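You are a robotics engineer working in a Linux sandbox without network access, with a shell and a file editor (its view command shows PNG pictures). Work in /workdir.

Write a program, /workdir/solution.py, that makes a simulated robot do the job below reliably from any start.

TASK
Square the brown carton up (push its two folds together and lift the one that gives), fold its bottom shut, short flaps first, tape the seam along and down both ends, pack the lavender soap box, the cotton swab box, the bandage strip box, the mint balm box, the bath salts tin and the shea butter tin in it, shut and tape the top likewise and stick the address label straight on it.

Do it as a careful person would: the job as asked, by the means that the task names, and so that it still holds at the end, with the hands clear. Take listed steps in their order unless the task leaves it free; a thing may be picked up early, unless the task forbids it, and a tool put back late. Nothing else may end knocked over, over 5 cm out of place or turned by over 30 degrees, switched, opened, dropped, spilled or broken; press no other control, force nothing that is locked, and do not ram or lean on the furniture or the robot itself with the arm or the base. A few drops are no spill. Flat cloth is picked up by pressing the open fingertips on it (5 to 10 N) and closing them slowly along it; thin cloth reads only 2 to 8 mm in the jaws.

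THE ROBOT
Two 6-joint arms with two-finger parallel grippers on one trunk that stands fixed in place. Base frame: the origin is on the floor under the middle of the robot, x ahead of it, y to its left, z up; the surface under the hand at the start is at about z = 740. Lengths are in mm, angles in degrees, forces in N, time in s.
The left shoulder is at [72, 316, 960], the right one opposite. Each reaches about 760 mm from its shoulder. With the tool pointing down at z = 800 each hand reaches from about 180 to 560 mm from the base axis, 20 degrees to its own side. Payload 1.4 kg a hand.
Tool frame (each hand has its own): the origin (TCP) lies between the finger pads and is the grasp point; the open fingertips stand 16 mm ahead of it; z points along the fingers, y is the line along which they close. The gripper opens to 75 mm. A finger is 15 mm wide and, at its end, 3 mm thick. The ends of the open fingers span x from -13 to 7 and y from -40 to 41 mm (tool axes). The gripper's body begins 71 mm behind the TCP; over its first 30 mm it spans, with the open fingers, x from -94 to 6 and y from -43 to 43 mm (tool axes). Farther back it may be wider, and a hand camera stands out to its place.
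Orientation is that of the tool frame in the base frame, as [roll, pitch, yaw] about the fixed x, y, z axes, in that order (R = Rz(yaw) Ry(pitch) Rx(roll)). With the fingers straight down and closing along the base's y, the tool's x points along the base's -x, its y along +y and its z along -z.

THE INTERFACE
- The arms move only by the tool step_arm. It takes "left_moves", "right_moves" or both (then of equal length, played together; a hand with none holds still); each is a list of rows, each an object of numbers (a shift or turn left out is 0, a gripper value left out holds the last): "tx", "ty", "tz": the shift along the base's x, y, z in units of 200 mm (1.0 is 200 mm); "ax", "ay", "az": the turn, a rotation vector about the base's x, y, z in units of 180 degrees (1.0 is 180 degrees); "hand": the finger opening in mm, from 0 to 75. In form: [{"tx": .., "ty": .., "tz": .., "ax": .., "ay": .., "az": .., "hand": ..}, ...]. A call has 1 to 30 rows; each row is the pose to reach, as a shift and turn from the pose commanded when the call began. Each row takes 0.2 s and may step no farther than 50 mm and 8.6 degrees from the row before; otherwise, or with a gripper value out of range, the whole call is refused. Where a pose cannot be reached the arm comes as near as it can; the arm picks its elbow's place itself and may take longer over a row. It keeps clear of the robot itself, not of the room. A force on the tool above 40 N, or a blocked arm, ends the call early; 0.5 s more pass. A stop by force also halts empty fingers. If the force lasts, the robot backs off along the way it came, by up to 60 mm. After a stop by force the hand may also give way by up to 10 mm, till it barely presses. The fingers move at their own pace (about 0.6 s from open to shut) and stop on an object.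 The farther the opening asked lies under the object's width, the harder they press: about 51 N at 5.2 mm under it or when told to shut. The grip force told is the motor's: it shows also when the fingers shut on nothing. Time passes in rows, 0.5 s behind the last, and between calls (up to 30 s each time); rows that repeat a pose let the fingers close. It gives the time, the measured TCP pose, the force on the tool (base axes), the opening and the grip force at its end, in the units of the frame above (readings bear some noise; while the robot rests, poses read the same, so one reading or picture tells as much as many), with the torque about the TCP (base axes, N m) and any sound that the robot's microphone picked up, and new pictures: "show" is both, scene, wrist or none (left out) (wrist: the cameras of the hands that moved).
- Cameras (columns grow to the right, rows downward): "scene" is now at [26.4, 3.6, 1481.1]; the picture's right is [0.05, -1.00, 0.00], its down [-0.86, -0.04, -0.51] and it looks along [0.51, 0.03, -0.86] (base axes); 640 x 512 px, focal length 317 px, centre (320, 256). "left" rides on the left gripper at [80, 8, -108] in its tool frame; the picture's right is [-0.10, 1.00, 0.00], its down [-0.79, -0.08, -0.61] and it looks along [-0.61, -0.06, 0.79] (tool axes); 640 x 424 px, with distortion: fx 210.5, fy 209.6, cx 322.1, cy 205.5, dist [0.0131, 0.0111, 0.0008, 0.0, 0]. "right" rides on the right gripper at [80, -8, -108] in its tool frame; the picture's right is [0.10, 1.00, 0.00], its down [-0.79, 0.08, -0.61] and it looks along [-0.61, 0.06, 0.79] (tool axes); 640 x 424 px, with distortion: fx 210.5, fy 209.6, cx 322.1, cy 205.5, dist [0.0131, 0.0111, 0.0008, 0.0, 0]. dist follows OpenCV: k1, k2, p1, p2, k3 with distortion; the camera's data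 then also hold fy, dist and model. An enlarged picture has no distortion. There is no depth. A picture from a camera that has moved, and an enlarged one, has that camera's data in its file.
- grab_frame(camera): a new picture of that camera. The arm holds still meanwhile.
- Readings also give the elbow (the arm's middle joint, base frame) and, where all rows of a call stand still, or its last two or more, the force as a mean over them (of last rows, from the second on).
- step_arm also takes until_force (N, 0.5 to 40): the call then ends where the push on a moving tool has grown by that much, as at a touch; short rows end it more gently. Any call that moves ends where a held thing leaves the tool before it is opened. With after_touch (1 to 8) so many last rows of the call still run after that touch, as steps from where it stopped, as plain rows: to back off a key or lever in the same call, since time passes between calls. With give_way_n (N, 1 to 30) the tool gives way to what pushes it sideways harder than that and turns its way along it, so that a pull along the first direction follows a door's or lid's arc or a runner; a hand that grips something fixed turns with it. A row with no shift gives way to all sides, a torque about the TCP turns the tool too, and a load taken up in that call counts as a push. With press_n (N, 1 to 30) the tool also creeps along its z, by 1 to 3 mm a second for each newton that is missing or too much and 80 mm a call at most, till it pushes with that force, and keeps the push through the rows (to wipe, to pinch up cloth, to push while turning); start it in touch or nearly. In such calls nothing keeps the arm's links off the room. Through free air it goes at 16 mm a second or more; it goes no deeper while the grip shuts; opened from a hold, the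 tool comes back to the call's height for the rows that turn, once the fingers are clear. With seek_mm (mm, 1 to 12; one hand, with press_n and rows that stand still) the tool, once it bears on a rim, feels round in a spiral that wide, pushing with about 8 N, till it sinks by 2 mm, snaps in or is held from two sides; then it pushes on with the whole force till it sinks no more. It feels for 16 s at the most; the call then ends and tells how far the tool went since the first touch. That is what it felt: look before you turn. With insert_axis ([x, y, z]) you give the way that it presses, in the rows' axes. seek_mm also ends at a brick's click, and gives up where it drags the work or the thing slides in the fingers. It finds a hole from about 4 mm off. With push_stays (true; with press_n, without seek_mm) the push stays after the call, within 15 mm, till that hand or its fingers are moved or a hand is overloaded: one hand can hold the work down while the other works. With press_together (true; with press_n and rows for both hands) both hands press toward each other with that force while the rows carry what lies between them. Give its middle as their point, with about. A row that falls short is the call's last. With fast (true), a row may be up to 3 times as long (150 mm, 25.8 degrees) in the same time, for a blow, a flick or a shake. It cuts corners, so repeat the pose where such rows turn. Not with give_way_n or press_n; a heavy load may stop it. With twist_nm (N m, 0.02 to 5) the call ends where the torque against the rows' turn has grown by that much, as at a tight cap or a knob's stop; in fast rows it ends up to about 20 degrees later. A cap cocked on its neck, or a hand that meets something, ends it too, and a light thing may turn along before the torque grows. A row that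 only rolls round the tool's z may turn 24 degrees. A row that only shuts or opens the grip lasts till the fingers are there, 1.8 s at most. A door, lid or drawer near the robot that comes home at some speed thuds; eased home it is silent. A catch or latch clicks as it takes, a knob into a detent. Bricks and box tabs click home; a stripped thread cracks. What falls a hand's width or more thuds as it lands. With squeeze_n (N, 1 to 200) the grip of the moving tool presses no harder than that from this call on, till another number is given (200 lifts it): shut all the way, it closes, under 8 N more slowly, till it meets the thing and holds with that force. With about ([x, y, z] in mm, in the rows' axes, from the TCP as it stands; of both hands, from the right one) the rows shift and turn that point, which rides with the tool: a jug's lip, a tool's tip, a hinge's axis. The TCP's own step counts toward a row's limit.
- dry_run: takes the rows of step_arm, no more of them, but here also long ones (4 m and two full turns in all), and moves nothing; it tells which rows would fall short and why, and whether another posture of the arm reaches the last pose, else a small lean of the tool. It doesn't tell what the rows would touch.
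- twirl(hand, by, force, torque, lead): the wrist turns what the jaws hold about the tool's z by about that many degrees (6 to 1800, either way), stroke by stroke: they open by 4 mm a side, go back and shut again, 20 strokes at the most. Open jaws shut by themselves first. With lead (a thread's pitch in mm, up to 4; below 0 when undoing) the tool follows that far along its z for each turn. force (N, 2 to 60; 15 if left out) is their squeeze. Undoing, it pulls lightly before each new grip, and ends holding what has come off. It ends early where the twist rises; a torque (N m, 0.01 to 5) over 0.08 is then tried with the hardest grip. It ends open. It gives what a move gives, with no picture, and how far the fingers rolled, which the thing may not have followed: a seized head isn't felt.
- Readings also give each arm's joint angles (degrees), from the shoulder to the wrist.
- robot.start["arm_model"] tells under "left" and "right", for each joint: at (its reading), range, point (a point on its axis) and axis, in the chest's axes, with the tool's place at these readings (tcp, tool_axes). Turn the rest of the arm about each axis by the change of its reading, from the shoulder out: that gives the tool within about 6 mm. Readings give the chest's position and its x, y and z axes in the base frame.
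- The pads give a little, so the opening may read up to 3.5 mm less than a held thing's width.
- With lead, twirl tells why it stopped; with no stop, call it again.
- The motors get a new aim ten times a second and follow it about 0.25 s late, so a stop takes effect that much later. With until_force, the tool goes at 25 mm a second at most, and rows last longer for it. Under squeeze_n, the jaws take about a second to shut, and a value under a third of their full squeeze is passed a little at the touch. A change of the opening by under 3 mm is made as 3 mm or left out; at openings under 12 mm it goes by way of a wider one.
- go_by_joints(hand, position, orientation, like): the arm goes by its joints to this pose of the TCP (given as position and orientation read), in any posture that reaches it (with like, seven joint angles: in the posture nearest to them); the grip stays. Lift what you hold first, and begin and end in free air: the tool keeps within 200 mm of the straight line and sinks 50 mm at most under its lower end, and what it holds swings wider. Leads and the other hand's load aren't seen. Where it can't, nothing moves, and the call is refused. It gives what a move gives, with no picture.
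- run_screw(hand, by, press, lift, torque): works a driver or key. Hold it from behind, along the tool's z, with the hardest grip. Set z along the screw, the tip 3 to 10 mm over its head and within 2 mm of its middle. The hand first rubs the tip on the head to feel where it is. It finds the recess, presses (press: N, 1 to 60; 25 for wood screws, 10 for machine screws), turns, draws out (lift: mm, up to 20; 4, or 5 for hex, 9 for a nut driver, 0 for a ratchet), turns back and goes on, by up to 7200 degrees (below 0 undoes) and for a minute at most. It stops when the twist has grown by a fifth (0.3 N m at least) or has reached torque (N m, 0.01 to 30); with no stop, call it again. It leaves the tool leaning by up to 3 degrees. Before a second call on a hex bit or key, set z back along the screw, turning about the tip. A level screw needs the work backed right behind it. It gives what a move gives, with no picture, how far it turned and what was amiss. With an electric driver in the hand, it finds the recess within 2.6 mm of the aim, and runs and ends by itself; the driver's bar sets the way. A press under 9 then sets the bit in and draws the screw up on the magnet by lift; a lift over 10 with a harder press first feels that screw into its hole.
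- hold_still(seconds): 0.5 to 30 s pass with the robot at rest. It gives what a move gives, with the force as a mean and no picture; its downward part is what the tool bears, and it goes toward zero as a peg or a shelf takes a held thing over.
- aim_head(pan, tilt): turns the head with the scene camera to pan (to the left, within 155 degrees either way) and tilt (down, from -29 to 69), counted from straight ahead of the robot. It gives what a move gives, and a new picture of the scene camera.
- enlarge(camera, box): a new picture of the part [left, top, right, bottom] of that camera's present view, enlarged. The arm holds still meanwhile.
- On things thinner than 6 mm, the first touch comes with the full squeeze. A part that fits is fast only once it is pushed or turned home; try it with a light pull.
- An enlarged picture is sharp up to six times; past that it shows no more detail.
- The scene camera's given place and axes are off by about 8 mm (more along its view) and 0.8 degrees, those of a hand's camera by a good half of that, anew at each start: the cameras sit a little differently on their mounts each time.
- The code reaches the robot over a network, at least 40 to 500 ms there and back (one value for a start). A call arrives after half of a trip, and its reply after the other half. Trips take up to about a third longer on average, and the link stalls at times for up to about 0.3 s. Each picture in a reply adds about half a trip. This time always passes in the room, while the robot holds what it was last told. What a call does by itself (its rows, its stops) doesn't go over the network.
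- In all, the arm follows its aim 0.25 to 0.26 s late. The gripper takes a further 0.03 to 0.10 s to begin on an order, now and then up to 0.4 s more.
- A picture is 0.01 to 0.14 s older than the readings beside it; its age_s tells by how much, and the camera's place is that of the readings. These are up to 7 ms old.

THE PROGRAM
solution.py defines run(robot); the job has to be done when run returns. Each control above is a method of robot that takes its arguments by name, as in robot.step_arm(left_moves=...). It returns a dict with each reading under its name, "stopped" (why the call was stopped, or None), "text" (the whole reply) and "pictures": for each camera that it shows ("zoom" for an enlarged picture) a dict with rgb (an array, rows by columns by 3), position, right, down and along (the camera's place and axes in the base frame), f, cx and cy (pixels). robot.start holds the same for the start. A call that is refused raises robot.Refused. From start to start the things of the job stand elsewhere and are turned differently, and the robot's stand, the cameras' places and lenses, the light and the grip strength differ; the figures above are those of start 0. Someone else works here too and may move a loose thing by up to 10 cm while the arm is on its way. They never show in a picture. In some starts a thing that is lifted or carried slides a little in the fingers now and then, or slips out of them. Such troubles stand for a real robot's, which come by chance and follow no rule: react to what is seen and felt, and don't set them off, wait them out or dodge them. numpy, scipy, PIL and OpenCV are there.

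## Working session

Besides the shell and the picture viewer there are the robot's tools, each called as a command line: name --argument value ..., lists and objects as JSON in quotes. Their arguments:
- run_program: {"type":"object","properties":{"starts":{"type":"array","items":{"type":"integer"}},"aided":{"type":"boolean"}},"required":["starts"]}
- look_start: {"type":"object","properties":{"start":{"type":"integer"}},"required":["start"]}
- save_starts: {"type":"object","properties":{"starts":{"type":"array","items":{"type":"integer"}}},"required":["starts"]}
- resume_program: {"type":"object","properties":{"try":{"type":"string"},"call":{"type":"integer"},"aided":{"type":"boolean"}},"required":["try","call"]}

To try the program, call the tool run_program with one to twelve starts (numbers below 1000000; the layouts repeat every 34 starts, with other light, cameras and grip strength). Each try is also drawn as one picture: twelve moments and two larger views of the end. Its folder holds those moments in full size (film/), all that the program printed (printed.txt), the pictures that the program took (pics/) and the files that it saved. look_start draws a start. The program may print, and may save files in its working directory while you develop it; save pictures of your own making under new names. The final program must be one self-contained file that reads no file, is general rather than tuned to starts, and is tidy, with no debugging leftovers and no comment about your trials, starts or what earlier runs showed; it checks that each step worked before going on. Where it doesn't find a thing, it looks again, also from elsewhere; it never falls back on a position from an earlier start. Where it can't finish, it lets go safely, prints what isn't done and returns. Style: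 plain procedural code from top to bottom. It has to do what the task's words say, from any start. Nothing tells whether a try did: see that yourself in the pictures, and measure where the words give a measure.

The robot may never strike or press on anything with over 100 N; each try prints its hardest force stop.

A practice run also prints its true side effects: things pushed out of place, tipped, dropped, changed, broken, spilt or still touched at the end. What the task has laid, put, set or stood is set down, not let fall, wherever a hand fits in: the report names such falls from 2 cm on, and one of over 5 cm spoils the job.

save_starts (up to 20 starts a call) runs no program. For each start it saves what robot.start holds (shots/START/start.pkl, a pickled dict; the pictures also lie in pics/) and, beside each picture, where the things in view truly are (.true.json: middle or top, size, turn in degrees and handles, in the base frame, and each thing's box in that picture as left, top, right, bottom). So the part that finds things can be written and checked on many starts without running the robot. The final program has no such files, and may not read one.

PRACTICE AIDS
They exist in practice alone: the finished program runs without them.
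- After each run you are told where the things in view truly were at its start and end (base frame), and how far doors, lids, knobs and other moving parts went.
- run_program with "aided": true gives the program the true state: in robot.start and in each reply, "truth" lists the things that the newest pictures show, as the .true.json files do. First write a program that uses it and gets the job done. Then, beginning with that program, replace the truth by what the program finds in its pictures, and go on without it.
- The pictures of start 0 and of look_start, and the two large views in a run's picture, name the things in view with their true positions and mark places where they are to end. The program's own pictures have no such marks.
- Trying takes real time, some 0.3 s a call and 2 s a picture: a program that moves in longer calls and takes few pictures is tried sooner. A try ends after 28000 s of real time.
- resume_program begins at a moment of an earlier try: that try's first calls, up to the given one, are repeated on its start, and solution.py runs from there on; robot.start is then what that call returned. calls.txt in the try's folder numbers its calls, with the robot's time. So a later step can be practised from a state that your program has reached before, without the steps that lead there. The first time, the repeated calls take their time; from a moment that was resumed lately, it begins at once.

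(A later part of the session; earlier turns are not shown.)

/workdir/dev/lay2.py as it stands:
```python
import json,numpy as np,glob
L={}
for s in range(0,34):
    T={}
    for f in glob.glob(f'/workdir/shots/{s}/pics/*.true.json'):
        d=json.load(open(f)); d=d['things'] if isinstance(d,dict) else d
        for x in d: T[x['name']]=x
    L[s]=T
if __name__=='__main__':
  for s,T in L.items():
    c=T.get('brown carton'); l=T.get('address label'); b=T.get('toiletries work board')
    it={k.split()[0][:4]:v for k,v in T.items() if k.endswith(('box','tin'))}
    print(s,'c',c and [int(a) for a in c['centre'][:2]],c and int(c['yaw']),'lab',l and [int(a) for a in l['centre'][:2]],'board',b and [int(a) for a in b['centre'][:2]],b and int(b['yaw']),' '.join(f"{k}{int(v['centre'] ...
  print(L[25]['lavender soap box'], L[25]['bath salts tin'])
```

```bash
cd /workdir/src; cat d_calib.py e_things.py; cat t_find.py
```

```text
# ---------------------------------------------------------------- calibration

TABLE_DEPTH, TABLE_WIDTH = 860.0, 1196.0
FINGER = np.array([(x, y, z) for z, xs, ys in ((16, (-4.5, 6), (0, 3.3)), (-14, (-32, 5.3), (0, 8))) for x in xs for y in ys])
# The left hand's poses in front of the head camera (place, lean, bearing, roll); the right hand's mirror them.
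SHOWS = ((470, 440, 930, 85, -30, 45), (300, 200, 1080, 85, -30, 45), (220, 200, 930, 65, -60, 45),
         (380, 0, 930, 85, -60, 45), (380, -100, 930, 85, -90, 45), (220, -100, 1080, 85, -120, 0),
         (300, -100, 930, 65, -120, 0), (220, 0, 930, 65, -120, 0), (220, 100, 930, 65, -90, 0),
         (220, 100, 1080, 65, -90, 0), (470, 440, 1000, 65, -30, -90), (380, 440, 1000, 45, -30, -90))
# What to expect of the head camera's error and of each arm's, and by how much they may differ from that.
USUAL = np.r_[np.zeros(6), [0, 0.7, 0, 0, 0, 0, 0, 0, -3, 0, -1.3, 0, 0.75] * 2]
SPREAD = np.r_[5, 5, 8, 0.6, 0.6, 0.6, [0.7, 0.7, 0.7, 2, 2, 3, 7, 1.5, 1, 0.2, 0.3, 0.1, 0.15] * 2]


def table_edges(left, near, far):
    """Each edge of the table: the way across it, the way along it, where it lies, and its two ends."""
    right = left - TABLE_WIDTH
    return (Y, X, left, near, far), (Y, X, right, near, far), (X, Y, near, right, left), (X, Y, far, right, left)


def find_table_edges(view, table, reach):
    """Pixels on the table's edges, each with the number of its edge."""
    seen = []
    for i, (across, along, offset, first, last) in enumerate(table_edges(*table)):
        piece = [(TABLE * Z - 60 * along, TABLE * Z + 60 * along)]
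        for s in np.linspace(first + 80, last - 80, 7):
            place, _, score = fit_edges(view, piece, offset * across + s * along, 0, reach * across[:2], 0)
            if score > 0.5:
                seen.append((i, project(view, level(place, TABLE))))
    return seen


def finger_marks(target, opening):
    p, R = target
    return np.array([p + R @ vec(-2, s * (opening / 2 + 2), 6) for s in (-1, 1)])


def find_fingers(view, target, opening, reach):
    """The pixels of the two finger marks, found by the fingers' outlines; None where these do not show."""
    outlines = []
    for s in (-1, 1):
        points = target[0] + (FINGER + opening / 2 * Y) * vec(1, s, 1) @ target[1].T
        pixels = project(view, points)
        hull = cv2.convexHull(pixels.astype('f4'), returnPoints=False).ravel()
        outlines.append(np.array([(points[i], points[j]) for i, j in ring(*hull)
                                  if min(i, j) < 4 and norm(pixels[i] - pixels[j]) > 2.5 * px_per_mm(view, points[0])]))
    centre, seen = level(target[0], 0), []
    place, turn, _ = fit_edges(view, np.vstack(outlines) - centre, centre, 0, reach, 6)
    for outline, mark in zip(outlines, finger_marks(target, opening)):
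        foot = level(mark, 0)
        found, _, score = fit_edges(view, outline - foot, place + rot(Z, turn) @ (foot - centre), turn, 4, 3)
        if score < 0.66:
            return None
        seen.append(project(view, level(found, mark[2])))
    return np.array(seen)


def fit_errors(wide, shows):
    """Finds the errors of the head camera and of both arms from the table's edges and the pictures of the fingers.
    Gives the least number of pictures of one hand that agree with them."""
    def arm(x, hand):
        return x[6:19] if hand == 'left' else x[19:32]

    def misfit(x):
        rows = []
        for hand, q, opening, picture, seen in fingers:
            view, target = corrected(picture, x[:6]), chain(hand, q, arm(x, hand))[4:]
            a, b = (project(view, finger_marks(target, opening)) - seen) / px_per_mm(view, target[0])
            rows += [*(a + b) / 1.5, *(a - b) / 0.55]
        view, edges = corrected(wide, x[:6]), table_edges(*x[32:])
        rows += [(sighted(view, pixel, TABLE) @ edges[i][0] - edges[i][2]) / (1.0 if i < 2 else 3.0) for i, pixel in table]
        return np.r_[rows, (x[:32] - USUAL) / SPREAD]
    middle = fit_edges(wide, rectangle(TABLE_DEPTH, TABLE_WIDTH, TABLE), vec(720, 0), 0, 150, 0)[0]
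    x = np.r_[USUAL, middle[1] + TABLE_WIDTH / 2, middle[0] - TABLE_DEPTH / 2, middle[0] + TABLE_DEPTH / 2]
    for reach in (36, 8):
        table = find_table_edges(corrected(wide, x[:6]), x[32:], reach + 8)
        fingers = [(hand, q, opening, picture, find_fingers(corrected(picture, x[:6]), chain(hand, q, arm(x, hand))[4:], opening, reach))
                   for hand, q, opening, picture in shows]
        fingers = [f for f in fingers if f[-1] is not None]
        for loss in ('soft_l1', 'cauchy'):
            x = least_squares(misfit, x, loss=loss, f_scale=2, x_scale=np.r_[SPREAD, 5, 5, 5], max_nfev=25).x
    state.update(camera_error=x[:6], errors={hand: arm(x, hand) for hand in SIDE})
    agree = np.abs(misfit(x)[:4 * len(fingers)]).reshape(-1, 4).max(1) < 4
    say('errors', x[:6], x[6:19], x[19:32], x[32:], len(table))  # dbg
    return min(sum(ok for ok, f in zip(agree, fingers) if f[0] == hand) for hand in SIDE)


def calibrate(robot):
    """The motors' readings and the head camera's given place are both off: the camera watches the open fingers to put that right."""
    park(robot)
    wide, shows = look_wide(robot), []
    for lift in (0, 25):
        for hand, s in SIDE.items():
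            for x, y, z, lean, yaw, roll in SHOWS:
                target = tip_pose(vec(x, s * y, z + lift), slant(lean, s * yaw) @ rot(Z, s * roll))
                move(robot, **{hand: target}, mm=45, deg=8, rest=2, grips={hand: 75})
                shows.append((hand, motor_angles(hand), gap(hand), look(robot, pose(hand)[0], 110)))
            park(robot, hand)
        if fit_errors(wide, shows) >= 7:
            return
    raise Trouble('the head camera does not make out the fingers')


# ---------------------------------------------------------------- finding things

BOARD, FEEDER_TOP, GUN_LEVEL = TABLE + 9, TABLE + 84, TABLE + 38
LABEL = (114, 76)
# Each item: its size, its range of hues, and the saturation that it has at least.
ITEMS = {'lavender soap box': ((75, 50, 28), (250, 320), 0.25), 'cotton swab box': ((75, 50, 30), (178, 225), 0.3),
         'bandage strip box': ((70, 45, 26), (18, 43), 0.7), 'mint balm box': ((70, 40, 34), (105, 165), 0.45),
         'bath salts tin': ((46, 46, 48), (-40, 18), 0.25), 'shea butter tin': ((50, 50, 34), (44, 72), 0.55)}
# The carton's outer size (along u, along v, high) in each of its shapes.
CARTON = {'flat': (382, 248, 8), 'tube lying': (228, 248, 158), 'tube standing': (228, 158, 248),
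          'one end shut': (228, 158, 174), 'on its side': (228, 174, 158), 'shut': (228, 158, 100)}


def search(robot, what, finder, centre, half):
    """Looks about a place till the finder makes the thing out; each time it looks farther round, and with the head turned."""
    for pan, more in ((None, 0), (None, 100), (12, 160), (-12, 160)):
        if pan is not None:
            look_wide(robot, pan, 60)
        found = finder(look(robot, centre, half + more), more)
        if pan is not None:
            look_wide(robot)
        if found is not None:
            return found
    raise Trouble(f'{what} is not to be seen')


def colour_share(view, points, hues, saturation):
    """For each point, how well it has the given colour, from 0 to 1."""
    h, s, _ = hsv(colours(view, points))
    return ((h - hues[0]) % 360 < hues[1] - hues[0]) * np.clip(s / saturation, 0, 1) ** 3


def colour_spots(view, centre, half, hues, saturation):
    """The three places about a centre where a colour stands out most."""
    grid = patch(centre, 0, 2 * half, 2 * half)
    share = colour_share(view, grid, hues, saturation)
    spots = cv2.GaussianBlur(share, (0, 0), 7) - cv2.GaussianBlur(share, (0, 0), 25)
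    peaks = (spots == cv2.dilate(spots, np.ones((21, 21)))) & (spots > 0.1)
    return grid[peaks][np.argsort(-spots[peaks])[:3]]


def item_in(view, name, centre, half, floor=BOARD):
    """Place and yaw of an item that stands within half mm of a centre, or None."""
    (length, width, height), hues, saturation = ITEMS[name]
    top, fits = floor + height, []
    for spot in colour_spots(view, level(centre, top), half, hues, saturation):
        if length == width:
            place, yaw, score = fit_edges(view, circle(width / 2, top), spot, 0, 32, 0)
        else:
            place, yaw, score = fit_edges(view, rectangle(length, width, top), spot, 0, 20, 90)
        share = colour_share(view, patch(level(place, top), yaw, length + 10, width + 10), hues, saturation).mean()
        fits.append((score + 0.3 * min(share, 0.5), place, yaw))
    score, place, yaw = max(fits, key=lambda f: f[0], default=(0, None, None))
    noted(name, place, yaw, score)  # dbg
    return (place, yaw) if score > 0.72 else None


def find_item(robot, name, near, half):
    return search(robot, 'the ' + name, lambda view, more: item_in(view, name, near, half + more), level(near, BOARD + 30), half + 40)


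def find_label(robot, near, half):
    """Place and yaw of the label on its feeder."""
    def finder(view, more):
        place, yaw, score = fit_edges(view, rectangle(*LABEL, FEEDER_TOP), near, 0, half + more, 12)
        _, saturation, _ = hsv(colours(view, patch(level(place, FEEDER_TOP), yaw, LABEL[0] - 10, LABEL[1] - 10)))
        noted('address label', place, yaw - 90, score)  # dbg
        return (level(place, FEEDER_TOP), yaw) if score > 0.75 and np.median(saturation) < 0.2 else None
    return search(robot, 'the label', finder, level(near, FEEDER_TOP), half + 80)


GUN_EDGES = rectangle(125, 22, GUN_LEVEL + 17, 2.5) + circle(53, GUN_LEVEL + 24, 129, 27) + circle(36, GUN_LEVEL + 24, 129, 27)


def find_gun(robot, near, yaw):
    """Place of the middle of the gun's handle, and the bearing from there to its head."""
    def finder(view, more):
        place, turn, score = fit_edges(view, GUN_EDGES, near, yaw, 50 + more / 1.5, 12 + more / 4)
        red = colour_share(view, patch(level(place, GUN_LEVEL + 17), turn, 90, 12), (-20, 18), 0.5).mean()
        noted('red tape gun', place + rot(Z, turn) @ vec(93, 17, 0), turn, score, red)  # dbg
        return (level(place, GUN_LEVEL), turn) if score > 0.55 and red > 0.5 else None
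    return search(robot, 'the tape gun', finder, level(near, GUN_LEVEL) + 70 * frame(yaw)[0], 210)


def cuboid(view, place, yaw, size, shear=0.0):
    """The edges of a box on the table that the camera can see; its top may be shifted along u."""
    eye, edges = (view['eye'] - level(place, 0)) @ rot(Z, yaw), rectangle(*size[:2], TABLE + size[2], shear)
    for a, b in np.array(rectangle(*size[:2], TABLE)):
        rise = vec(shear, 0, size[2])
        if size[2] > 20 and unit(np.cross(b - a, rise)) @ unit(eye - a) > 0.06:
            edges += [(a, b), (a, a + rise), (b, b + rise)]
    return edges


def carton_in(view, shape, place, yaw, mm, deg, shear=0.0):
    for reach in ((mm, deg), (4, 2)):
        edges = cuboid(view, place, yaw, CARTON[shape], shear)
        if shape == 'flat':
            edges += [((-37 + side, 50 * end, TABLE + 8), (-37 + side, 122 * end, TABLE + 8)) for side in (-3, 3) for end in (-1, 1)]
        place, yaw, score = fit_edges(view, edges, place, yaw, *reach)
    return level(place, TABLE), yaw, score


def find_carton(robot, shape, near, yaw, mm=50, deg=16):
    """Place of the carton's middle on the table, and the yaw of its long axis."""
    def finder(view, more):
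        place, turn, score = carton_in(view, shape, near, yaw, mm + more / 2, deg + more / 5)
        noted(shape, place, turn, score)  # dbg
        return (place, turn) if score > (0.42 if shape == 'flat' else 0.5) else None
    size = CARTON[shape]
    return search(robot, f'the carton ({shape})', finder, level(near, TABLE + size[2] / 2), 0.7 * norm(size) + mm)


for f in ('a_kin','b_motion','c_vision','d_calib','e_things'): exec(open(f'/workdir/src/{f}.py').read())
import pickle,glob,time
from PIL import Image
np.set_printoptions(suppress=True,linewidth=200)
cams=pickle.load(open('/tmp/cams.pkl','rb'))
def noted(name,p,yaw,*s):
    if name=='flat': name='brown carton'; p=p-77*frame(yaw)[0]
    t=T.get(name)
    if t: print('   ',name[:10],(p-t['centre'])[:2].round(1),round(wrapped(yaw-t['yaw'],180),1) if 'tin' not in name else '',np.round(s,2),end=';')
ims=[]
for d,e in cams.items():
    log=pickle.load(open(d+'/cal.pkl','rb')); T=log['truth']; lab=vec(*T['address label']['centre']); print('\n',d)
    T['red tape gun']=dict(centre=lab+vec(-27,126,0),yaw=0)
    look=lambda r,c,h:corrected(log[key],e); look_wide=lambda *a:None
    key='wide'; find_label(None,vec(500,-410),140)
    key='right'; find_label(None,lab,20); g,a=find_gun(None,lab+vec(-120,109,0),0)
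    im=log[key]['rgb'].copy()
    for e_ in GUN_EDGES: cv2.line(im,*[tuple(map(int,project(look(0,0,0),level(g,0)+rot(Z,a)@vec(*q)))) for q in e_],(0,255,0),1)
    ims.append(im)
    key='mid'; find_carton(None,'flat',lab+vec(-20,400,0),-90,130,28); print()
    key='left'
    for n in ITEMS: find_item(None,n,lab+vec(10,805,0),220)
Image.fromarray(np.vstack([np.hstack(ims[:2]),np.hstack(ims[2:])])).save('/workdir/pics/m.png')
```

```bash
cd /workdir/dev; cat s1.py box.py gun.py
```

```text
PARK = {'left': (vec(200, 520, 1020), DOWN), 'right': (vec(200, -520, 1020), DOWN)}


def leaning(hand, u, lean):
    """Closed fingers that point down and lean out to the hand's own side, the camera toward the robot."""
    v = np.cross(Z, u)
    return rot(v, -SIDE[hand] * lean) @ tool_axes(-Z, -v)


def drag_flat(robot, c0, yaw0, c1, yaw1):
    """Slides the flat carton under two fingertips; c is the middle of its front wall."""
    def both(t, h, down, drag=0):
        c, (u, v) = c0 + (c1 - c0) * t, frame(yaw0 + (yaw1 - yaw0) * t)
        way = unit(c1 - c0) * drag - down * Z
        return {hand: pushing(hand, c + along * u - 25 * v + (12 + h) * Z, leaning(hand, frame(-90)[0], 35), way)
                for hand, along in (('left', -10), ('right', 170))}
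    def go(*way, **options):
        move(robot, **{h: [both(*w)[h] for w in way] for h in SIDE}, **options)
    go((0, 170, 0), (0, 30, 0), grips={'left': 0, 'right': 0})
    go((0, -2, 0), (0, -2, 6), mm=8); report('pressed')
    go(*[(t, -2, 6, 5) for t in np.linspace(0, 1, 5)], (1, -2, 6, 3), mm=12, rest=1); report('dragged')
    go((1, -3, 0), (1, 50, 0), mm=12)


def square_up(robot, c, yaw, shift):
    """Pushes the two folds together, lifts the right one and bends the tube past square, so that it springs back to square."""
    u, v = frame(yaw)

    def left(off, h, lean, down=0, push=0, slide=0):
        return pushing('left', c + (slide - 114 - off) * u + h * Z, leaning('left', u, lean), push * u - down * Z)

    def right(angle, push, slide=0, off=0):
        fold = c + (112 + slide) * u + 154 * (cs(angle)[0] * u + cs(angle)[1] * Z)
        place = fold + np.interp(angle, [0, 40, 90, 135], [2, -8, -18, -16]) * Z + (np.interp(angle, [0, 90, 135], [2, 5, 24]) + off) * u
        way = -rot(v, -angle * np.interp(angle, [90, 135], [0.2, 0.45])) @ u
        return pushing('right', place, leaning('right', u, np.interp(angle, [10, 60], [6, 20])), push * way)
    move(robot, left=[left(6, 90, 22), left(6, 20, 22)], right=[up(right(0, 0, off=12), 90), up(right(0, 0, off=12), 20)])
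    move(robot, left=[left(6, 0, 22), left(6, -2, 22, 6)], right=right(0, 0, off=12), mm=6, rest=1)
    move(robot, right=right(0, 3, -8), mm=6)
    move(robot, left=left(6, -1, 22, 5, 23), right=right(0, 24, -8), mm=6, rest=1); see('squeezed', c)
    move(robot, right=right(9, 24, -8), mm=3, rest=1); see('9', c)
    stages = ((20, 19), (35, 11), (50, 7), (68, 5))
    move(robot, left=[left(6, -1, 22, 5, f) for _, f in stages], right=[right(a, f, -8) for a, f in stages], mm=7, rest=1); see('68', c)
    move(robot, left=[left(4, 14, 22, 0, 4), left(0, 14, 30, 0, 4, shift * 0.6), left(0, 14, 55, 0, 4, shift)],
         right=[right(68, 4, -6), right(68, 4, shift * 0.6), right(72, 4, shift)], mm=10, deg=4, rest=1); see('shifted', c)
    move(robot, left=left(2, 9, 55, 0, 6, shift), right=[right(a, 6, shift) for a in (75, 90, 105)], mm=8, rest=1); see('105', c)
    move(robot, right=[right(a, 7, shift) for a in (120, 135)], mm=8, rest=1); see('135', c)
    state['now'] = robot.hold_still(seconds=8)
    move(robot, left=left(8, 10, 55, 0, 0, shift), right=[right(a, f, shift, off) for a, f, off in ((120, 3, 0), (100, 0, 4), (85, 0, 20))], mm=10); see('free', c)
    move(robot, left=[left(40, 30, 55, slide=shift), left(110, 200, 40, slide=shift)], right=up(right(85, 0, shift, 60), 130))
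PARK = {'left': (vec(200, 520, 1020), DOWN), 'right': (vec(200, -520, 1020), DOWN)}


def cs(deg):
    return np.cos(np.radians(deg)), np.sin(np.radians(deg))


def squeeze_pose(hand, c, u, pitch, out, inward=70):
    """Open fingertips on an end wall: c is the point between the two hands, out the distance off the wall."""
    a, inw = rot(u, 90 - pitch) @ np.cross(Z, u), SIDE[hand] * u
    R = tool_axes(cs(inward)[0] * a + cs(inward)[1] * inw, inw)
    return c - (110 + out) * inw - R @ vec(6, 0, 16), R


def quarter_turn(robot, box, goal, yaw1):
    """Tips the standing carton away from the robot onto its side; goal: where its middle is to lie."""
    c, yaw = box
    start, end = vec(*c[:2], TABLE) - 45 * frame(yaw)[1], vec(*goal[:2], TABLE) + 41 * frame(yaw1)[1]

    def both(t, out, lift=0, push=0):
        u = frame(yaw + (yaw1 - yaw) * t)[0]
        P = start + (end - start) * t + (np.dot(cs(90 * t), (128, 124)) + lift) * Z
        poses = {h: squeeze_pose(h, P, u, 110 + 90 * t, out, 77) for h in SIDE}
        return {h: braced(h, w, [(w[0] + w[1] @ vec(0, 0, 16), -push * SIDE[h] * u)]) for h, w in poses.items()}

    def go(way, **options):
        return move(robot, **{h: [w[h] for w in way] for h in SIDE}, **options)
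    go([both(0, 50, 130), both(0, 30)], grips={'left': 44, 'right': 44}, rest=1); report('beside'); see('beside', c, 260)
    go([both(0, 6), both(0, 4, 0, 8)], mm=6, rest=2); report('squeezed'); see('squeezed', c, 260)
    way = [both(t, 4, 16, 8) for t in np.linspace(0, 1, 13)]
    go(way[:7], mm=12, deg=4); report('half'); see('half', c, 260)
    go(way[7:], mm=12, deg=4); report('turned'); see('turned', c, 260)
    go([both(1, 4, -3, 8)], mm=5, rest=2); report('down'); see('down', c, 260)
    go([both(1, 6, -3), both(1, 30)], mm=8)
    go([both(1, 60, 110)])


def stand_up(robot, hand, edge0, u0, depth, edge1, u1, beta=45, dip=14, short=4):
    """Takes the lying carton by its upper near flap and stands it on its far end.
    edge0, edge1: the middle of its far lower edge before and after; depth: from there to the flap's free edge."""
    s = SIDE[hand]

    def at(edge, u, turn, tool_turn, back=0, up=0):
        v = np.cross(Z, u)
        zt = cs(beta)[0] * v + s * cs(beta)[1] * u
        R = rot(u, -tool_turn) @ tool_axes(zt, -s * u)
        g = -(depth - 22) * v + 154 * Z - s * 15 * u
        return edge + rot(u, -turn) @ g - back * R[:, 2] + up * Z, R
    move(robot, **{hand: [at(edge0, u0, 0, dip + 10, 70, 70), at(edge0, u0, 0, dip, 55, 6)]}, grips={hand: 50}, rest=1)
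    move(robot, **{hand: at(edge0, u0, 0, dip, 0, 8)}, mm=12, rest=1); report('at flap', [hand])
    zoom(robot, edge0 + 100 * Z - 120 * X, 220)
    grip(robot, hand, 0, squeeze_n=30); report('gripped', [hand])
    zoom(robot, edge0 + 100 * Z - 120 * X, 220); carton_truth()
    way = []
    for t in np.linspace(0, 1, 11)[1:]:
        k = min(1, t * 1.4)
        turn = (90 - short) * t
        way.append(at(edge0 + (edge1 - edge0) * k, unit(u0 + (u1 - u0) * k), turn, max(dip, turn), 0, 28 * min(1, 4 * t, 0.3 + 4 * (1 - t))))
    move(robot, **{hand: way[:5]}, mm=15, deg=4); report('half', [hand])
    zoom(robot, edge1 + 150 * Z, 250); carton_truth()
    move(robot, **{hand: way[5:]}, mm=15, deg=4); report('up', [hand])
    move(robot, **{hand: at(edge1, u1, 90, 90 - short, 0, -5)}, mm=6, rest=1); report('down', [hand])
    zoom(robot, edge1 + 150 * Z, 250); carton_truth()
    grip(robot, hand, 40)
    move(robot, **{hand: at(edge1, u1, 90, 90 - short, 70, 0)}, mm=15)


def on_flap(hinge, inward, angle, r, off):
    """The point r from the hinge on the outer face of a flap that is folded in by angle."""
    return hinge + r * (cs(angle)[0] * Z + cs(angle)[1] * inward) + off * (cs(angle)[1] * Z - cs(angle)[0] * inward)


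def short_pose(hand, c, u, angle, r=54, off=5):
    inw = SIDE[hand] * u
    R = tool_axes(cs(32)[1] * inw - cs(32)[0] * Z + 0.25 * np.cross(Z, u), -inw)
    return tip_pose(on_flap(c - 4 * Z - 112 * inw, inw, angle, r, off), R)


def long_pose(hand, c, u, angle, r=54, off=6):
    along, inw = SIDE[hand] * u, -SIDE[hand] * np.cross(Z, u)
    R = tool_axes(cs(52)[1] * along - cs(52)[0] * Z + (0.0 if hand == 'left' else 0.35) * inw, -along)
    return tip_pose(on_flap(c - 77 * inw, inw, angle, r, off), R)


def sweep(robot, pose_of, c, u, angles, **k):
    return move(robot, **{h: [pose_of(h, c, u, a) for a in angles] for h in SIDE}, **k)


def lift(robot, h, hands=SIDE, **k):
    return move(robot, **{s: (state['cmd'][s][0] + h * Z, state['cmd'][s][1]) for s in hands}, **k)


def flat_axes(hand, u, yaw=0):
    d = rot(Z, yaw) @ (SIDE[hand] * u)
    return tool_axes(cs(50)[0] * d - cs(50)[1] * Z, Z)


def near_pose(c, u, angle, along=0, r=56, off=4):
    v = np.cross(Z, u)
    return tip_pose(on_flap(c - 77 * v + along * u, v, angle, r, off), tool_axes(cs(35)[0] * v - cs(35)[1] * Z, -Z))


def corner_pose(hand, c, u, side, angle, back=0, down=0, r=56, tilt=27):
    """The pads on a long flap's end (side 1: the far flap), the flap folded in by angle."""
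    out, turn = -SIDE[hand] * u, rot(u, side * angle)
    R = turn @ tool_axes(-cs(tilt)[0] * out - cs(tilt)[1] * Z, -Z)
    return c + side * 77 * np.cross(Z, u) + turn @ (r * Z) + 98 * out - back * R[:, 2] - down * Z, R


def crease_short(robot, c, u, see):
    def sp(h, c, u, a):
        return short_pose(h, c, u, a, r=50)
    move(robot, **{h: [up(sp(h, c, u, -25), 50), sp(h, c, u, -20)] for h in SIDE}, grips={'left': 0, 'right': 0})
    sweep(robot, sp, c, u, np.linspace(-20, 90, 12), mm=8)
    sweep(robot, sp, c, u, np.linspace(90, 128, 5), mm=6, rest=25)
    sweep(robot, sp, c, u, np.linspace(128, 30, 5), mm=20)
    lift(robot, 90)


def fork_pose(c, u, along, across, h):
    R = tool_axes(cs(30)[1] * u - cs(30)[0] * Z, -u)
    return tip_pose(c + along * u + across * np.cross(Z, u) + h * Z, R)


def fold_long(robot, c, u, see):
    v = np.cross(Z, u)
    RA = flat_axes('right', u, -6)
    def A(h, across=22, along=0):
        return tip_pose(c + across * v + along * u + h * Z, RA, (-51, 0, -20))
    def N(a, **k):
        return corner_pose('left', c, u, -1, a, tilt=21, **k)
    def F(a, **k):
        return corner_pose('left', c, u, 1, a, tilt=30, **k)
    move(robot, right=A(100), left=[N(0, back=90, down=-40), N(0, back=50)], grips={'left': 40})
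    move(robot, right=A(25), left=N(0), mm=12, rest=1)
    grip(robot, 'left', 0, squeeze_n=35)
    move(robot, right=A(-12), mm=6, rest=1); see('pressed')
    move(robot, left=[N(a, down=3) for a in np.linspace(0, 48, 7)], mm=6, deg=4, rest=1); see('near 48')
    move(robot, right=A(75), mm=12)
    move(robot, left=[N(a, down=4) for a in np.linspace(48, 76, 4)], right=A(75, -35, 30), mm=10, deg=4, rest=1); see('near 76')
    move(robot, right=A(8, -35, 30), mm=8, rest=1); see('taken')
    grip(robot, 'left', 12)
    move(robot, left=N(76, back=45, down=4), mm=10)
    move(robot, right=A(-5, -35, 30), mm=6, rest=1); see('near flat')
    move(robot, left=[N(50, back=70, down=-20), F(0, back=70, down=-10), F(0, back=45)], grips={'left': 40})
    move(robot, left=F(0), mm=12, rest=1)
    grip(robot, 'left', 0); see('far gripped')
    move(robot, left=[F(a, down=3) for a in np.linspace(0, 60, 7)], mm=6, deg=4, rest=20); see('far 60')
    move(robot, right=A(70, -35, 30), mm=12)
    move(robot, right=A(70, 0, 35), grips={'right': 44}, rest=1)
    move(robot, right=A(28, 0, 35), mm=8, rest=1); see('on both')
    grip(robot, 'left', 12)
    move(robot, left=F(60, back=45, down=3), mm=10)
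    move(robot, right=A(-8, 0, 35), mm=6, rest=1); see('both flat')
    move(robot, left=[up(F(60, back=45), 40), fork_pose(c, u, -85, 0, 60), fork_pose(c, u, -85, 0, 20)], grips={'left': 50})
    move(robot, left=fork_pose(c, u, -85, 0, -9), mm=6, rest=2); see('fork')
    move(robot, right=A(80, 0, 50), mm=12); see('held')
ROLLER = vec(235, -34, 0)
GUN_MIDDLE, GUN_WEIGHT = vec(108, 16, 0), 4.2
def gun_grip(gx, flip, gz=-4):
    return vec(gx, 0, gz), tool_axes(-Z, X if flip else -X)
def gun_axes(d, lean):
    gx = -Z * np.cos(np.radians(lean)) - d * np.sin(np.radians(lean)); gz = np.cross(Z, d)
    return np.column_stack([gx, np.cross(gz, gx), gz])
def hand_for(roller, G, g):
    return roller + G @ (g[0] - ROLLER), G @ g[1]
def at(origin, G, g, up=0):
    return origin + G @ g[0] + up * Z, G @ g[1]
def up(t, h):
    return t[0] + h * Z, t[1]
```

```bash
cd /workdir/dev; cat tape.py pack.py dbg.py mk.sh; for f in e15 e16 e17 e18 e19 e20; do echo "#### $f"; cat $f.py; done
```

```text
def twist(robot, box, goal):
    """Turns the standing carton about its middle between two fingertips that bear on its end walls."""
    (c0, yaw0), (c1, yaw1) = box, goal

    def at(hand, t, off, h=-30, push=0):
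        c, (u, v) = c0 + (c1 - c0) * t, frame(yaw0 + (yaw1 - yaw0) * t)
        s = SIDE[hand]
        R = rot(v, -18) @ tool_axes(-Z, -v) if hand == 'left' else rot(u, 28) @ tool_axes(-Z, -u)
        return pushing(hand, c - s * (118 + off) * u + h * Z, R, s * push * u)
    print([[round(margin(h, at(h, a, 0))) for a in (0, 1)] for h in SIDE])
    move(robot, **{h: [at(h, 0, 30, 110), at(h, 0, 22)] for h in SIDE}, grips={'left': 0, 'right': 0}, mm=25)
    move(robot, **{h: [at(h, a, 0, push=4) for a in np.linspace(0, 1, 6)] for h in SIDE}, mm=7, rest=2); report('twisted')
    move(robot, **{h: at(h, 1, 22) for h in SIDE}, mm=10)
    move(robot, **{h: at(h, 1, 30, 120) for h in SIDE}, mm=25)


def hold_flaps(robot, box):
    c, yaw = box
    spot, R = c - 74 * frame(yaw)[0], slant(30, yaw)
    move(robot, left=[tip_pose(spot + 130 * Z, R), tip_pose(spot + 60 * Z, R)], grips={'left': 58})
    move(robot, left=[pushing('left', spot + h * Z, R, -f * Z) for h, f in ((35, 0), (20, 6), (5, 12))], mm=7)
    bear_down(robot, {'left': (spot, R, 16)})


def fetch_gun(robot, handle, yaw, rest):
    G, G2 = rot(Z, yaw), rot(Z, -90)
    g = gun_grip(25, False)
    move(robot, right=[at(handle, G, g, 200), at(handle, G, g, 50)], grips={'right': 50})
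    move(robot, right=at(handle, G, g), mm=12)
    grip(robot, 'right', 0, squeeze_n=200)
    move(robot, right=at(handle, G, g, 110), mm=15)
    move(robot, right=at(rest, G2, g, 110), mm=15, deg=5, rest=2)
    move(robot, right=at(rest, G2, g, 2), mm=10, rest=2); see('down', rest - 100 * Y)
    grip(robot, 'right', 50)
    g2 = gun_grip(52, True)
    move(robot, right=[at(rest, G2, g, 70), at(rest, G2, g2, 70)])
    move(robot, right=at(rest, G2, g2), mm=12)
    grip(robot, 'right', 0); see('gripped', rest - 100 * Y)
    move(robot, right=at(rest, G2, g2, 190), mm=15, rest=2)


def tape_seam(robot, box):
    c, yaw = box
    u, v = frame(yaw)
    axes = np.column_stack([u, v, Z])
    g = gun_grip(60, True)
    trim = np.zeros(3)

    def roller():
        p, R = pose('right')
        return (p + R @ g[1].T @ (ROLLER - g[0]) - c) @ axes

    def command(along, h, lean, fu=0, fz=0):
        r, G = c + axes @ (vec(along, 0, h) + trim), gun_axes(-u, lean)
        return braced('right', hand_for(r, G, g), [(r + G @ (GUN_MIDDLE - ROLLER), -GUN_WEIGHT * Z), (r, fu * u + fz * Z)])

    def go(*way, free=(0, 1, 0), mm=8, tag=None):
        move(robot, right=[command(*w) for w in way], mm=mm, deg=3, rest=1)
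        trim[:] = np.clip(trim + 0.7 * vec(*free) * (vec(way[-1][0], 0, way[-1][1]) - roller()), -15, 15)
        print('   roller', np.round(way[-1]), roller().round(0), trim.round(0), state['now'].get('heard'), state['now']['stopped'])
        if tag: see(tag, c + way[-1][0] * u, 150)
        return roller()
    move(robot, right=command(180, 20, 0), mm=20, deg=5)
    go((150, -56, 0), mm=15, free=(1, 1, 1))
    go((140, -56, 0), free=(1, 1, 1))
    wall = go((122, -56, 0, 4))[0]
    wall = go((wall, -56, 0, 7), tag='wall')[0]
    for h in range(-14, 35, 5):
        along, _, top = go((wall, h, 0, 7, -2))
        if along < wall - 14:
            break
    along, _, top = go((along, top - 3, 0, 2, 8))
    top = go((along - 6, top, 0, 2, 9), tag='top')[2]
    go((wall - 70, top, 0, 2, 9), free=(1, 1, 0))
    go((wall - 114, top, 5, 2, 9), free=(1, 1, 0), tag='mid')
    spot, R = c - 40 * u + 63 * v, slant(55, -82)
    here = tip('left')
    move(robot, left=[tip_pose(here, pose('left')[1]), tip_pose(here + 25 * Z, pose('left')[1])], mm=12)
    move(robot, left=[tip_pose(c - 90 * u + 60 * v + 35 * Z, slant(45, -65)), tip_pose(spot + 12 * Z, R)], grips={'left': 0}, mm=20)
    move(robot, left=tip_pose(spot - 2 * Z, R), mm=6)
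    spot = bear_down(robot, {'left': (spot, R, 20)})['left']
    end = (wall + 126) / 2 - 252
    top = go((-30, top, 20, 2, 9), (-60, top, 40, 2, 9), free=(1, 1, 0))[2]
    top = go((-85, top, 54, 2, 9), free=(1, 1, 0))[2]
    go((end + 24, top, 54, 2, 9), free=(1, 1, 0), tag='edge')
    go((end + 16, top, 54, 2, 2), (end, top - 2, 54, 2, 1), (end - 6, top - 14, 54, 1, 1), (end - 4, top - 28, 54, 0, 2), tag='round')
    move(robot, left=pushing('left', spot, R, -20 * Z - 4 * u), mm=6)
    end = go((end, top - 28, 54, -4, 2), free=(0, 1, 1))[0]
    go((end, top - 28, 54, -7, 2), tag='last wall')
    go((end, top - 72, 52, -7, 2), tag='down')
    for lean in (44, 37, 30, 23):
        go((end, top - 72, lean, -5, 0))
        if 'snap' in str(state['now'].get('heard')):
            break
    move(robot, left=pushing('left', spot, R, -18 * Z), right=command(-170, -50, 35), mm=8)
    move(robot, right=[command(-180, 50, 35), command(-60, 70, 5)], mm=20, deg=5)
    here = tip('left')
    move(robot, left=[tip_pose(here, R), tip_pose(here + 25 * Z, R)], mm=10)
    move(robot, left=[tip_pose(here + 90 * Z + 80 * Y, R), PARK['left']])


def lay_gun(robot, rest):
    G, g = rot(Z, -90), gun_grip(52, True)
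    move(robot, right=at(rest, G, g, 200), mm=25, deg=6)
    move(robot, right=at(rest, G, g, 50), mm=20)
    move(robot, right=at(rest, G, g, 2), mm=10, rest=2); report('laid', ['right'])
    grip(robot, 'right', 50)
    move(robot, right=[at(rest, G, g, 120), PARK['right']])
ITEMS = {'lavender soap box': (75, 50, 28), 'cotton swab box': (75, 50, 30), 'bandage strip box': (70, 45, 26),
         'mint balm box': (70, 40, 34), 'bath salts tin': (46, 46, 48), 'shea butter tin': (50, 50, 34)}
SLOTS = ((1, 1), (-1, -1), (1, -1), (-1, 1), (0, 1), (0, -1))
BOARD, FLOOR, RIM = TABLE + 9, TABLE + 8, TABLE + 172


def hold_height(size):
    return max(size[2] - 12, 24)


def way_in(box, size, slot, lean):
    """The left hand's poses from above the open carton down to the place of an item, the heel and the camera passing the rim one by one."""
    (c, yaw), (end, row) = box, slot
    u, v = frame(yaw)
    ahead = (end or 1) * u
    low = FLOOR + hold_height(size) + 6
    across = 67 - size[1] / 2 - 5

    def at(along, side, z, tilt):
        R = rot(np.cross(-Z, row * v), tilt) @ slant(lean, np.degrees(np.arctan2(ahead[1], ahead[0])))
        return vec(*c[:2], z) + along * ahead + side * row * v, R
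    if end:
        last = 104 - size[0] / 2 - 5
        way = [(35, 0, RIM + 50, 0), (35, 0, RIM + 18, 0), (57, 0, RIM - 14, 0), (57, 0, RIM - 40, 0), (42, 6, RIM - 75, 4),
               (44, across - 6, low + 38, 14), (54, across, low + 14, 15), (last, across, low, 15)]
    else:
        way = [(-12, 0, RIM + 55, 0), (-12, 0, RIM - 60, 0), (6, 8, RIM - 84, 6), (4, across - 4, low + 42, 14), (0, across, low + 20, 15), (0, across, low, 15)]
    return [at(*w) for w in way]


def grasp_poses(place, size, lean):
    """The poses in which the left hand could hold an item: across a box, or from any side on a tin."""
    p, yaw = place
    round_one = size[0] == size[1]
    bearings = np.arange(0, 360, 15) if round_one else (yaw, yaw + 180)
    return [(vec(*p[:2], BOARD + hold_height(size)) - (0 if round_one else 5) * frame(b)[0], slant(lean, b)) for b in bearings]


def lean_needed(hand, target):
    easier = eased(hand, target, 3)
    return np.linalg.norm(rotvec(easier[1] @ target[1].T)) if margin(hand, easier) >= 3 else 90


def pack_item(robot, name, place, box, slot):
    size, lean = ITEMS[name], 35 if slot[0] else 0
    g = max(grasp_poses(place, size, lean), key=lambda g: min(margin('left', up(g, 70)), 20) - 0.02 * abs(solve_arm('left', *g)[0][5]))
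    move(robot, left=[up(g, 190), up(g, 70)], grips={'left': size[1] + 24}, rest=1)
    bias = settle(robot, 'left', up(g, 70), 1)
    move(robot, left=shifted(g, bias), mm=12, rest=1); report('at', ['left'])
    grip(robot, 'left', 0, squeeze_n=12); report('gripped', ['left'])
    see('gripped', g[0], 130)
    way = way_in(box, size, slot, lean)
    move(robot, left=up(g, 60), mm=12)
    move(robot, left=[(vec(*g[0][:2], RIM + 60), g[1]), way[0]], rest=1)
    bias = settle(robot, 'left', eased('left', way[0]), 1)
    move(robot, left=[shifted(w, bias) for w in way[1:]], mm=10, deg=4, rest=1); report('in', ['left'])
    see('in', box[0] + 100 * Z, 200); print(truth().get(name))
    grip(robot, 'left', gap('left') + 10)
    move(robot, left=[shifted(up(way[-1], 22), bias)] + [shifted(w, bias) for w in way[-3::-1]], mm=14, deg=5)
    move(robot, left=(vec(300, 330, RIM + 70), DOWN))


def carry(robot, box, goal):
    """Slides the open carton along the table, a hand on each short flap."""
    (c0, yaw0), (c1, yaw1) = box, goal

    def at(hand, t, h):
        c, (u, v) = c0 + (c1 - c0) * t, frame(yaw0 + (yaw1 - yaw0) * t)
        return vec(*c[:2], RIM + h) - 112 * SIDE[hand] * u, slant(22, yaw0 + (yaw1 - yaw0) * t + 90)
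    print([[round(margin(h, at(h, a, -18))) for a in (0, 1)] for h in SIDE])
    move(robot, **{h: [at(h, 0, 80), at(h, 0, 40)] for h in SIDE}, grips={'left': 50, 'right': 50})
    move(robot, **{h: at(h, 0, -18) for h in SIDE}, mm=12, rest=1)
    move(robot, **{h: at(h, 0, -18) for h in SIDE}, grips={'left': 0, 'right': 0}, squeeze_n=20, rest=7); report('held')
    move(robot, **{h: [at(h, t, -14) for t in np.linspace(0, 1, 6)] for h in SIDE}, mm=10, deg=3, rest=2); report('carried')
    move(robot, **{h: at(h, 1, -18) for h in SIDE}, grips={'left': 40, 'right': 40}, rest=4)
    move(robot, **{h: at(h, 1, 70) for h in SIDE}, mm=20)
import json, pickle
from PIL import Image
np.set_printoptions(suppress=True)


def truth(o=None):
    o = o or max((state["now"], state.get("seen", state["now"])), key=lambda r: r.get("t", 1e9) if "truth" in r else -1)
    t = o.get('truth', [])
    return {x['name'].replace('brown carton ', ''): x for x in (t['things'] if isinstance(t, dict) else t)}


def report(tag='', hands=('left', 'right')):
    n = state['now']
    s = f"[{n['t']:.1f}] {tag}"
    for h in hands:
        p, R = pose(h); c = state['cmd'][h]
        s += f" | {h[0]} p{p.round(0)} e{(p - c[0]).round(0)} a{rotvec(R @ c[1].T).round(0)} F{force(h).round(0)} g{gap(h):.0f}"
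    if n['stopped']:
        s += ' STOP ' + str(n['stopped'])
    for k in n:
        if 'sound' in k or 'heard' in k: s += f' {k}={n[k]}'
    print(s)


def carton_truth(o=None):
    T = truth(o)
    c = T.get('brown carton')
    s = '' if c is None else f"c{c['centre']} y{c['yaw']} t{c['tilt']}  "
    for k, v in T.items():
        if 'now' in v and ('wall' not in k or k == 'left wall'):
            s += ''.join(w[0] for w in k.split()) + f"={v['now']:.0f} "
    print('   T:', s)
    return T


def project(pic, P):
    d = np.atleast_2d(P) - pic['position']
    z = d @ pic['along']
    return np.column_stack([pic['cx'] + pic['f'] * (d @ pic['right']) / z, pic['cy'] + pic['f'] * (d @ pic['down']) / z])


def zoom(robot, P, half=150, camera='scene'):
    pic = state['scene']
    u, v = project(pic, P)[0]
    w = half * pic['f'] / ((P - pic['position']) @ pic['along'])
    u = np.clip(u, w, 640 - w); v = np.clip(v, .8 * w, 512 - .8 * w)
    o = robot.enlarge(camera=camera, box=[int(u - w), int(v - .8 * w), int(u + w), int(v + .8 * w)])
    state["seen"] = o
    return o


def head(robot, pan, tilt):
    state['now'] = robot.aim_head(pan=pan, tilt=tilt)
    state['scene'] = state['now']['pictures']['scene']




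def joints_log(hand):
    n = state['now']
    q = solve_arm(hand, *pose(hand))[0]; qc = solve_arm(hand, *state['cmd'][hand])[0]
    J = jacobian(hand, q)
    tau = J[:3].T @ force(hand) * 0.0573 + J[3:].T @ vec(*n[hand + '_ft_torque'])
    print('   J', hand, json.dumps([(q - qc).round(2).tolist(), tau.round(2).tolist()]))


def resync():
    for h in SIDE: state['cmd'][h] = pose(h)
#!/bin/bash
cd /workdir/dev; cat kin.py motion.py dbg.py "$@" > ../solution.py; python3 -m py_compile ../solution.py
#### e15
def run(robot):
    begin(robot)
    head(robot, 0, 58)
    goal = vec(465, -60, TABLE)
    def see(tag):
        report(tag); zoom(robot, goal + 170 * Z, 200); carton_truth()
    c, u = vec(465, -55, 912), frame(-62)[0]
    def sp(h, a):
        return short_pose(h, c, u, a, r=np.interp(a, [30, 90], [62, 54]))
    move(robot, **{h: [up(sp(h, -25), 50), sp(h, -20)] for h in SIDE}, grips={'left': 0, 'right': 0}); see('start')
    for aa in ((-5, 8, 18), (28, 40), (52, 64), (78, 92), (106, 118), (126,)):
        lead(robot, **{h: [sp(h, a) for a in aa] for h in SIDE}, mm=8); see(str(aa))
    state['now'] = robot.hold_still(seconds=6)
    move(robot, **{h: [sp(h, a) for a in (100, 70, 40)] + [up(sp(h, 40), 90)] for h in SIDE}, mm=20); see('free')
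#### e16
def run(robot):
    begin(robot)
    head(robot, 0, 58)
    goal = vec(465, -60, TABLE)
    def see(tag):
        report(tag); zoom(robot, goal + 170 * Z, 200); carton_truth()
    c, u = vec(466, -54, 912), frame(-63)[0]
    fold_long(robot, c, u, see)
#### e17
ROBOT = []
def see(tag, P, half=200):
    report(tag); zoom(ROBOT[0], P, half); carton_truth()
def where(z=914):
    c = truth()['brown carton']; u, v = frame(c['yaw']); return vec(*c['centre'][:2], z) + 77 * v, c['yaw']
def run(robot):
    begin(robot); ROBOT.append(robot)
    head(robot, 0, 58)
    state['now'] = robot.hold_still(seconds=5)
    move(robot, right=up(state['cmd']['right'], 100), left=up(state['cmd']['left'], 100), mm=15)
    resync()
    see('free', vec(425, -30, 900)); print(where())
    twist(robot, where(), (where()[0] - 30 * frame(-37)[1], -37))
    move(robot, left=PARK['left'])
    fetch_gun(robot, vec(310, -389, 778), 0, vec(288, -335, 778))
    see('gun', vec(425, -30, 900)); print(where())
    hold_flaps(robot, where())
    see('held', vec(425, -30, 900)); print(where())
    tape_seam(robot, where())
#### e18
ROBOT = []
def see(tag, P, half=200):
    zoom(ROBOT[0], P, half); print(tag, end=''); carton_truth()
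def where(z=914):
    c = truth()['brown carton']; u, v = frame(c['yaw']); return vec(*c['centre'][:2], z) + 77 * v, c['yaw']
def run(robot):
    begin(robot); ROBOT.append(robot)
    head(robot, 0, 58)
    state['cmd']['left'] = shifted(pose('left'), (-vec(21, -17, 23), -vec(-5, -6, 1)))
    tape_seam(robot, where())
    lay_gun(robot, vec(288, -335, 778))
    see('taped', vec(450, -60, 880), 200)
    c, yaw = where()
    twist(robot, (c, yaw), (vec(430, -50, 914), -78))
    move(robot, **PARK)
    see('twisted', vec(450, -60, 880), 200); print(where())
#### e19
ROBOT = []
def see(tag, P, half=200):
    zoom(ROBOT[0], P, half); print(tag, end=''); carton_truth()
def where(z=914):
    c = truth()['brown carton']; u, v = frame(c['yaw']); return vec(*c['centre'][:2], z) + 77 * v, c['yaw']
def run(robot):
    begin(robot); ROBOT.append(robot)
    head(robot, 0, 58)
    c, yaw = where()
    twist(robot, (c, yaw), (vec(450, -40, 914), -92))
    move(robot, **PARK)
    see('twisted', vec(450, -60, 880), 200); print(where())
    c, yaw = where()
    quarter_turn(robot, (c, yaw), vec(410, -10), -92)
    move(robot, **PARK)
    see('lying', vec(450, -20, 850), 260); print(truth()['brown carton'])
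    b = truth()['brown carton']; u, v = frame(b['yaw'])
    u1, v1 = frame(-118)
    stand_up(robot, 'left', vec(*b['centre'][:2], TABLE) + 50 * v, u, 174, vec(370, -5, TABLE) - 77 * v1, u1)
    move(robot, **PARK)
    see('open', vec(430, 40, 850), 260); print(truth()['brown carton'])
#### e20
ROBOT = []
def see(tag, P, half=200):
    zoom(ROBOT[0], P, half)
def where():
    c = truth()['brown carton']; u, v = frame(c['yaw']); return vec(*c['centre'][:2], TABLE) - 77 * v, c['yaw']
def run(robot):
    begin(robot); ROBOT.append(robot)
    head(robot, 0, 58)
    T = truth()
    c, yaw = where()
    carry(robot, (c, yaw), (vec(360, -5, TABLE), -136))
    move(robot, **PARK)
    see('', c + 100 * Z)
    for (name, size), slot in zip(ITEMS.items(), SLOTS):
        box = where(); print(name, box)
        pack_item(robot, name, (T[name]['centre'], T[name]['yaw']), box, slot)
        see('', box[0] + 100 * Z); t = truth().get(name)
        if t: print('  ->', ((t['centre'] - where()[0]) @ np.column_stack([*frame(where()[1]), Z])).round(0), t['yaw'] - where()[1], t['tilt'])
```

```bash
cd /workdir; head -5 runs/059_start25/calls.txt; tail -3 runs/059_start25/calls.txt; ls runs/059_start25 | head; ls runs/059_start25/pics | head -5; head -8 runs/062_start*/calls.txt | cut -c1-200 | head -20; cat dev/v.sh dev/mont.py; python3 dev/lay2.py | head -40
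```

```text
1 3.6 s step_arm
2 4.9 s aim_head
3 9.7 s step_arm
4 11.6 s step_arm
5 15.3 s step_arm
299 620.6 s step_arm
300 624.9 s step_arm
301 625.1 s enlarge
calls.txt
film
film.png
pics
printed.txt
solution.py
259_scene.json
259_scene.png
267_zoom.json
267_zoom.png
273_zoom.json
==> runs/062_start1/calls.txt <==
1 1.0 s step_arm
2 4.9 s step_arm
3 6.1 s aim_head
4 6.4 s enlarge
5 6.7 s enlarge
6 6.9 s enlarge
7 10.4 s step_arm
8 10.5 s enlarge

==> runs/062_start25/calls.txt <==
1 1.0 s step_arm
2 4.3 s step_arm
3 5.6 s aim_head
4 5.9 s enlarge
5 6.2 s enlarge
6 6.4 s enlarge
7 9.7 s step_arm
8 9.8 s enlarge

#!/bin/bash
# v.sh cols width [glob] : montage of the last run's zooms
cd /workdir; d=$(ls -dt runs/* | head -1); echo $d; python3 dev/mont.py $1 $2 $(ls $d/pics/*${3:-zoom}.png | tail -${4:-12})
import sys,glob
from PIL import Image, ImageDraw
# mont.py cols width files...
cols=int(sys.argv[1]); w=int(sys.argv[2]); fs=sys.argv[3:]
ims=[Image.open(f).convert('RGB') for f in fs]
h=max(int(m.height*w/m.width) for m in ims)
W=Image.new('RGB',(cols*w,((len(ims)+cols-1)//cols)*h))
for i,(m,f) in enumerate(zip(ims,fs)):
    m=m.resize((w,int(m.height*w/m.width)),Image.LANCZOS); d=ImageDraw.Draw(m); d.rectangle([0,0,90,12],fill='black'); d.text((2,0),f.split('/')[-1][:-4],fill='yellow')
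    W.paste(m,((i%cols)*w,(i//cols)*h))
W.save('/workdir/pics/m.png')
0 c [428, 104] -101 lab [480, -398] board None None lave505,297,178 mint397,385,178 shea400,465,178
1 c [471, 85] -90 lab [530, -398] board None None lave694,523,-75 mint642,394,-75 shea564,373,-75
2 c [354, 52] -82 lab [430, -448] board [493, 371] -55 lave536,467,-55 mint529,328,-55 shea463,283,-55
3 c [368, 70] -81 lab [464, -433] board None None lave381,326,94 mint458,441,94 shea538,447,94
4 c [409, 44] -67 lab [530, -498] board None None lave583,429,-71 mint540,297,-71 shea464,270,-71
5 c [402, 27] -91 lab [466, -440] board [441, 329] 141 lave427,224,141 mint395,360,141 shea446,422,141
6 c [428, 27] -101 lab [430, -448] board None None lave435,251,143 mint399,385,143 shea447,449,143
7 c [515, 59] -96 lab [530, -448] board [486, 393] -92 lave578,444,-92 mint489,337,-92 shea409,340,-92
8 c [481, 98] -107 lab [480, -398] board None None lave414,524,7 mint534,453,7 shea543,374,7
9 c None None lab [568, -371] board None None lave557,363,73 mint671,443,73 shea747,419,73
10 c [361, 68] -87 lab [469, -420] board [429, 367] -18 lave404,469,-18 mint483,355,-18 shea459,279,-18
11 c None None lab [561, -426] board [528, 396] 110 lave463,313,110 mint505,446,110 shea580,473,110
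12 c [418, 114] -91 lab [480, -348] board None None lave471,393,122 mint484,532,122 shea551,574,122
13 c [370, -15] -90 lab [430, -498] board None None lave489,405,-47 mint501,267,-47 shea443,212,-47
14 c [517, 58] -66 lab [565, -434] board [501, 366] 169 lave537,267,169 mint446,372,169 shea462,450,169
15 c [376, 0] -77 lab [418, -492] board None None lave419,401,15 mint547,348,15 shea568,271,15
16 c [495, 135] -78 lab [512, -378] board None None lave505,339,93 mint584,454,93 shea664,458,93
17 c None None lab [464, -390] board [442, 450] 96 lave358,386,96 mint431,504,96 shea510,512,96
18 c [408, 16] -90 lab [465, -442] board [453, 341] -74 lave524,419,-74 mint473,290,-74 shea396,267,-74
19 c [401, -7] -97 lab [411, -474] board None None lave529,397,-59 mint513,259,-59 shea445,218,-59
20 c [410, 165] -82 lab [515, -350] board None None lave407,557,15 mint535,503,15 shea555,426,15
21 c None None lab [515, -330] board [475, 439] -121 lave581,439,-121 mint451,389,-121 shea383,430,-121
22 c [387, 159] -98 lab [414, -377] board None None lave392,369,105 mint445,497,105 shea523,518,105
23 c [421, 135] -90 lab [480, -348] board None None lave510,561,-76 mint455,433,-76 shea377,413,-76
24 c [379, 62] -71 lab [462, -427] board None None lave456,446,15 mint584,391,15 shea604,314,15
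25 c [318, -38] -85 lab [430, -498] board [423, 275] 5 lave360,359,5 mint477,285,5 shea485,205,5
26 c None None lab [566, -317] board None None lave746,421,-146 mint607,430,-146 shea563,496,-146
27 c [480, 42] -76 lab [520, -426] board None None lave582,294,169 mint491,399,169 shea507,477,169
28 c [501, 24] -97 lab [593, -451] board None None lave563,250,-169 mint439,312,-169 shea424,391,-169
29 c [473, 119] -97 lab [580, -398] board None None lave454,342,88 mint542,449,88 shea622,446,88
30 c [421, -15] -90 lab [480, -498] board None None lave437,325,77 mint545,413,77 shea622,395,77
31 c [489, 49] -83 lab [565, -426] board None None lave468,294,102 mint529,420,102 shea607,436,102
32 c [397, 156] -85 lab [464, -380] board [395, 447] -174 lave459,363,-174 mint341,436,-174 shea333,516,-174
33 c [494, 15] -113 lab [530, -498] board None None lave526,218,116 mint554,354,116 shea626,389,116
{'name': 'lavender soap box', 'centre': [360.0, 359.0, 763.0], 'size': [75.0, 50.0, 28.0], 'yaw': 5.0, 'tilt': 0, 'foot_top_z': [749.0, 777.0], 'box': [408, 92, 463, 154]} {'name': 'bath salts tin', 'centre': [375.0, 195.0, 773.0], 'size': [46.0, 46.0, 48.0], 'yaw': 5.0, 'tilt': 0, 'foot_top_z': [749.0, 797.0], 'box': [303, 119, 337, 161]}
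```

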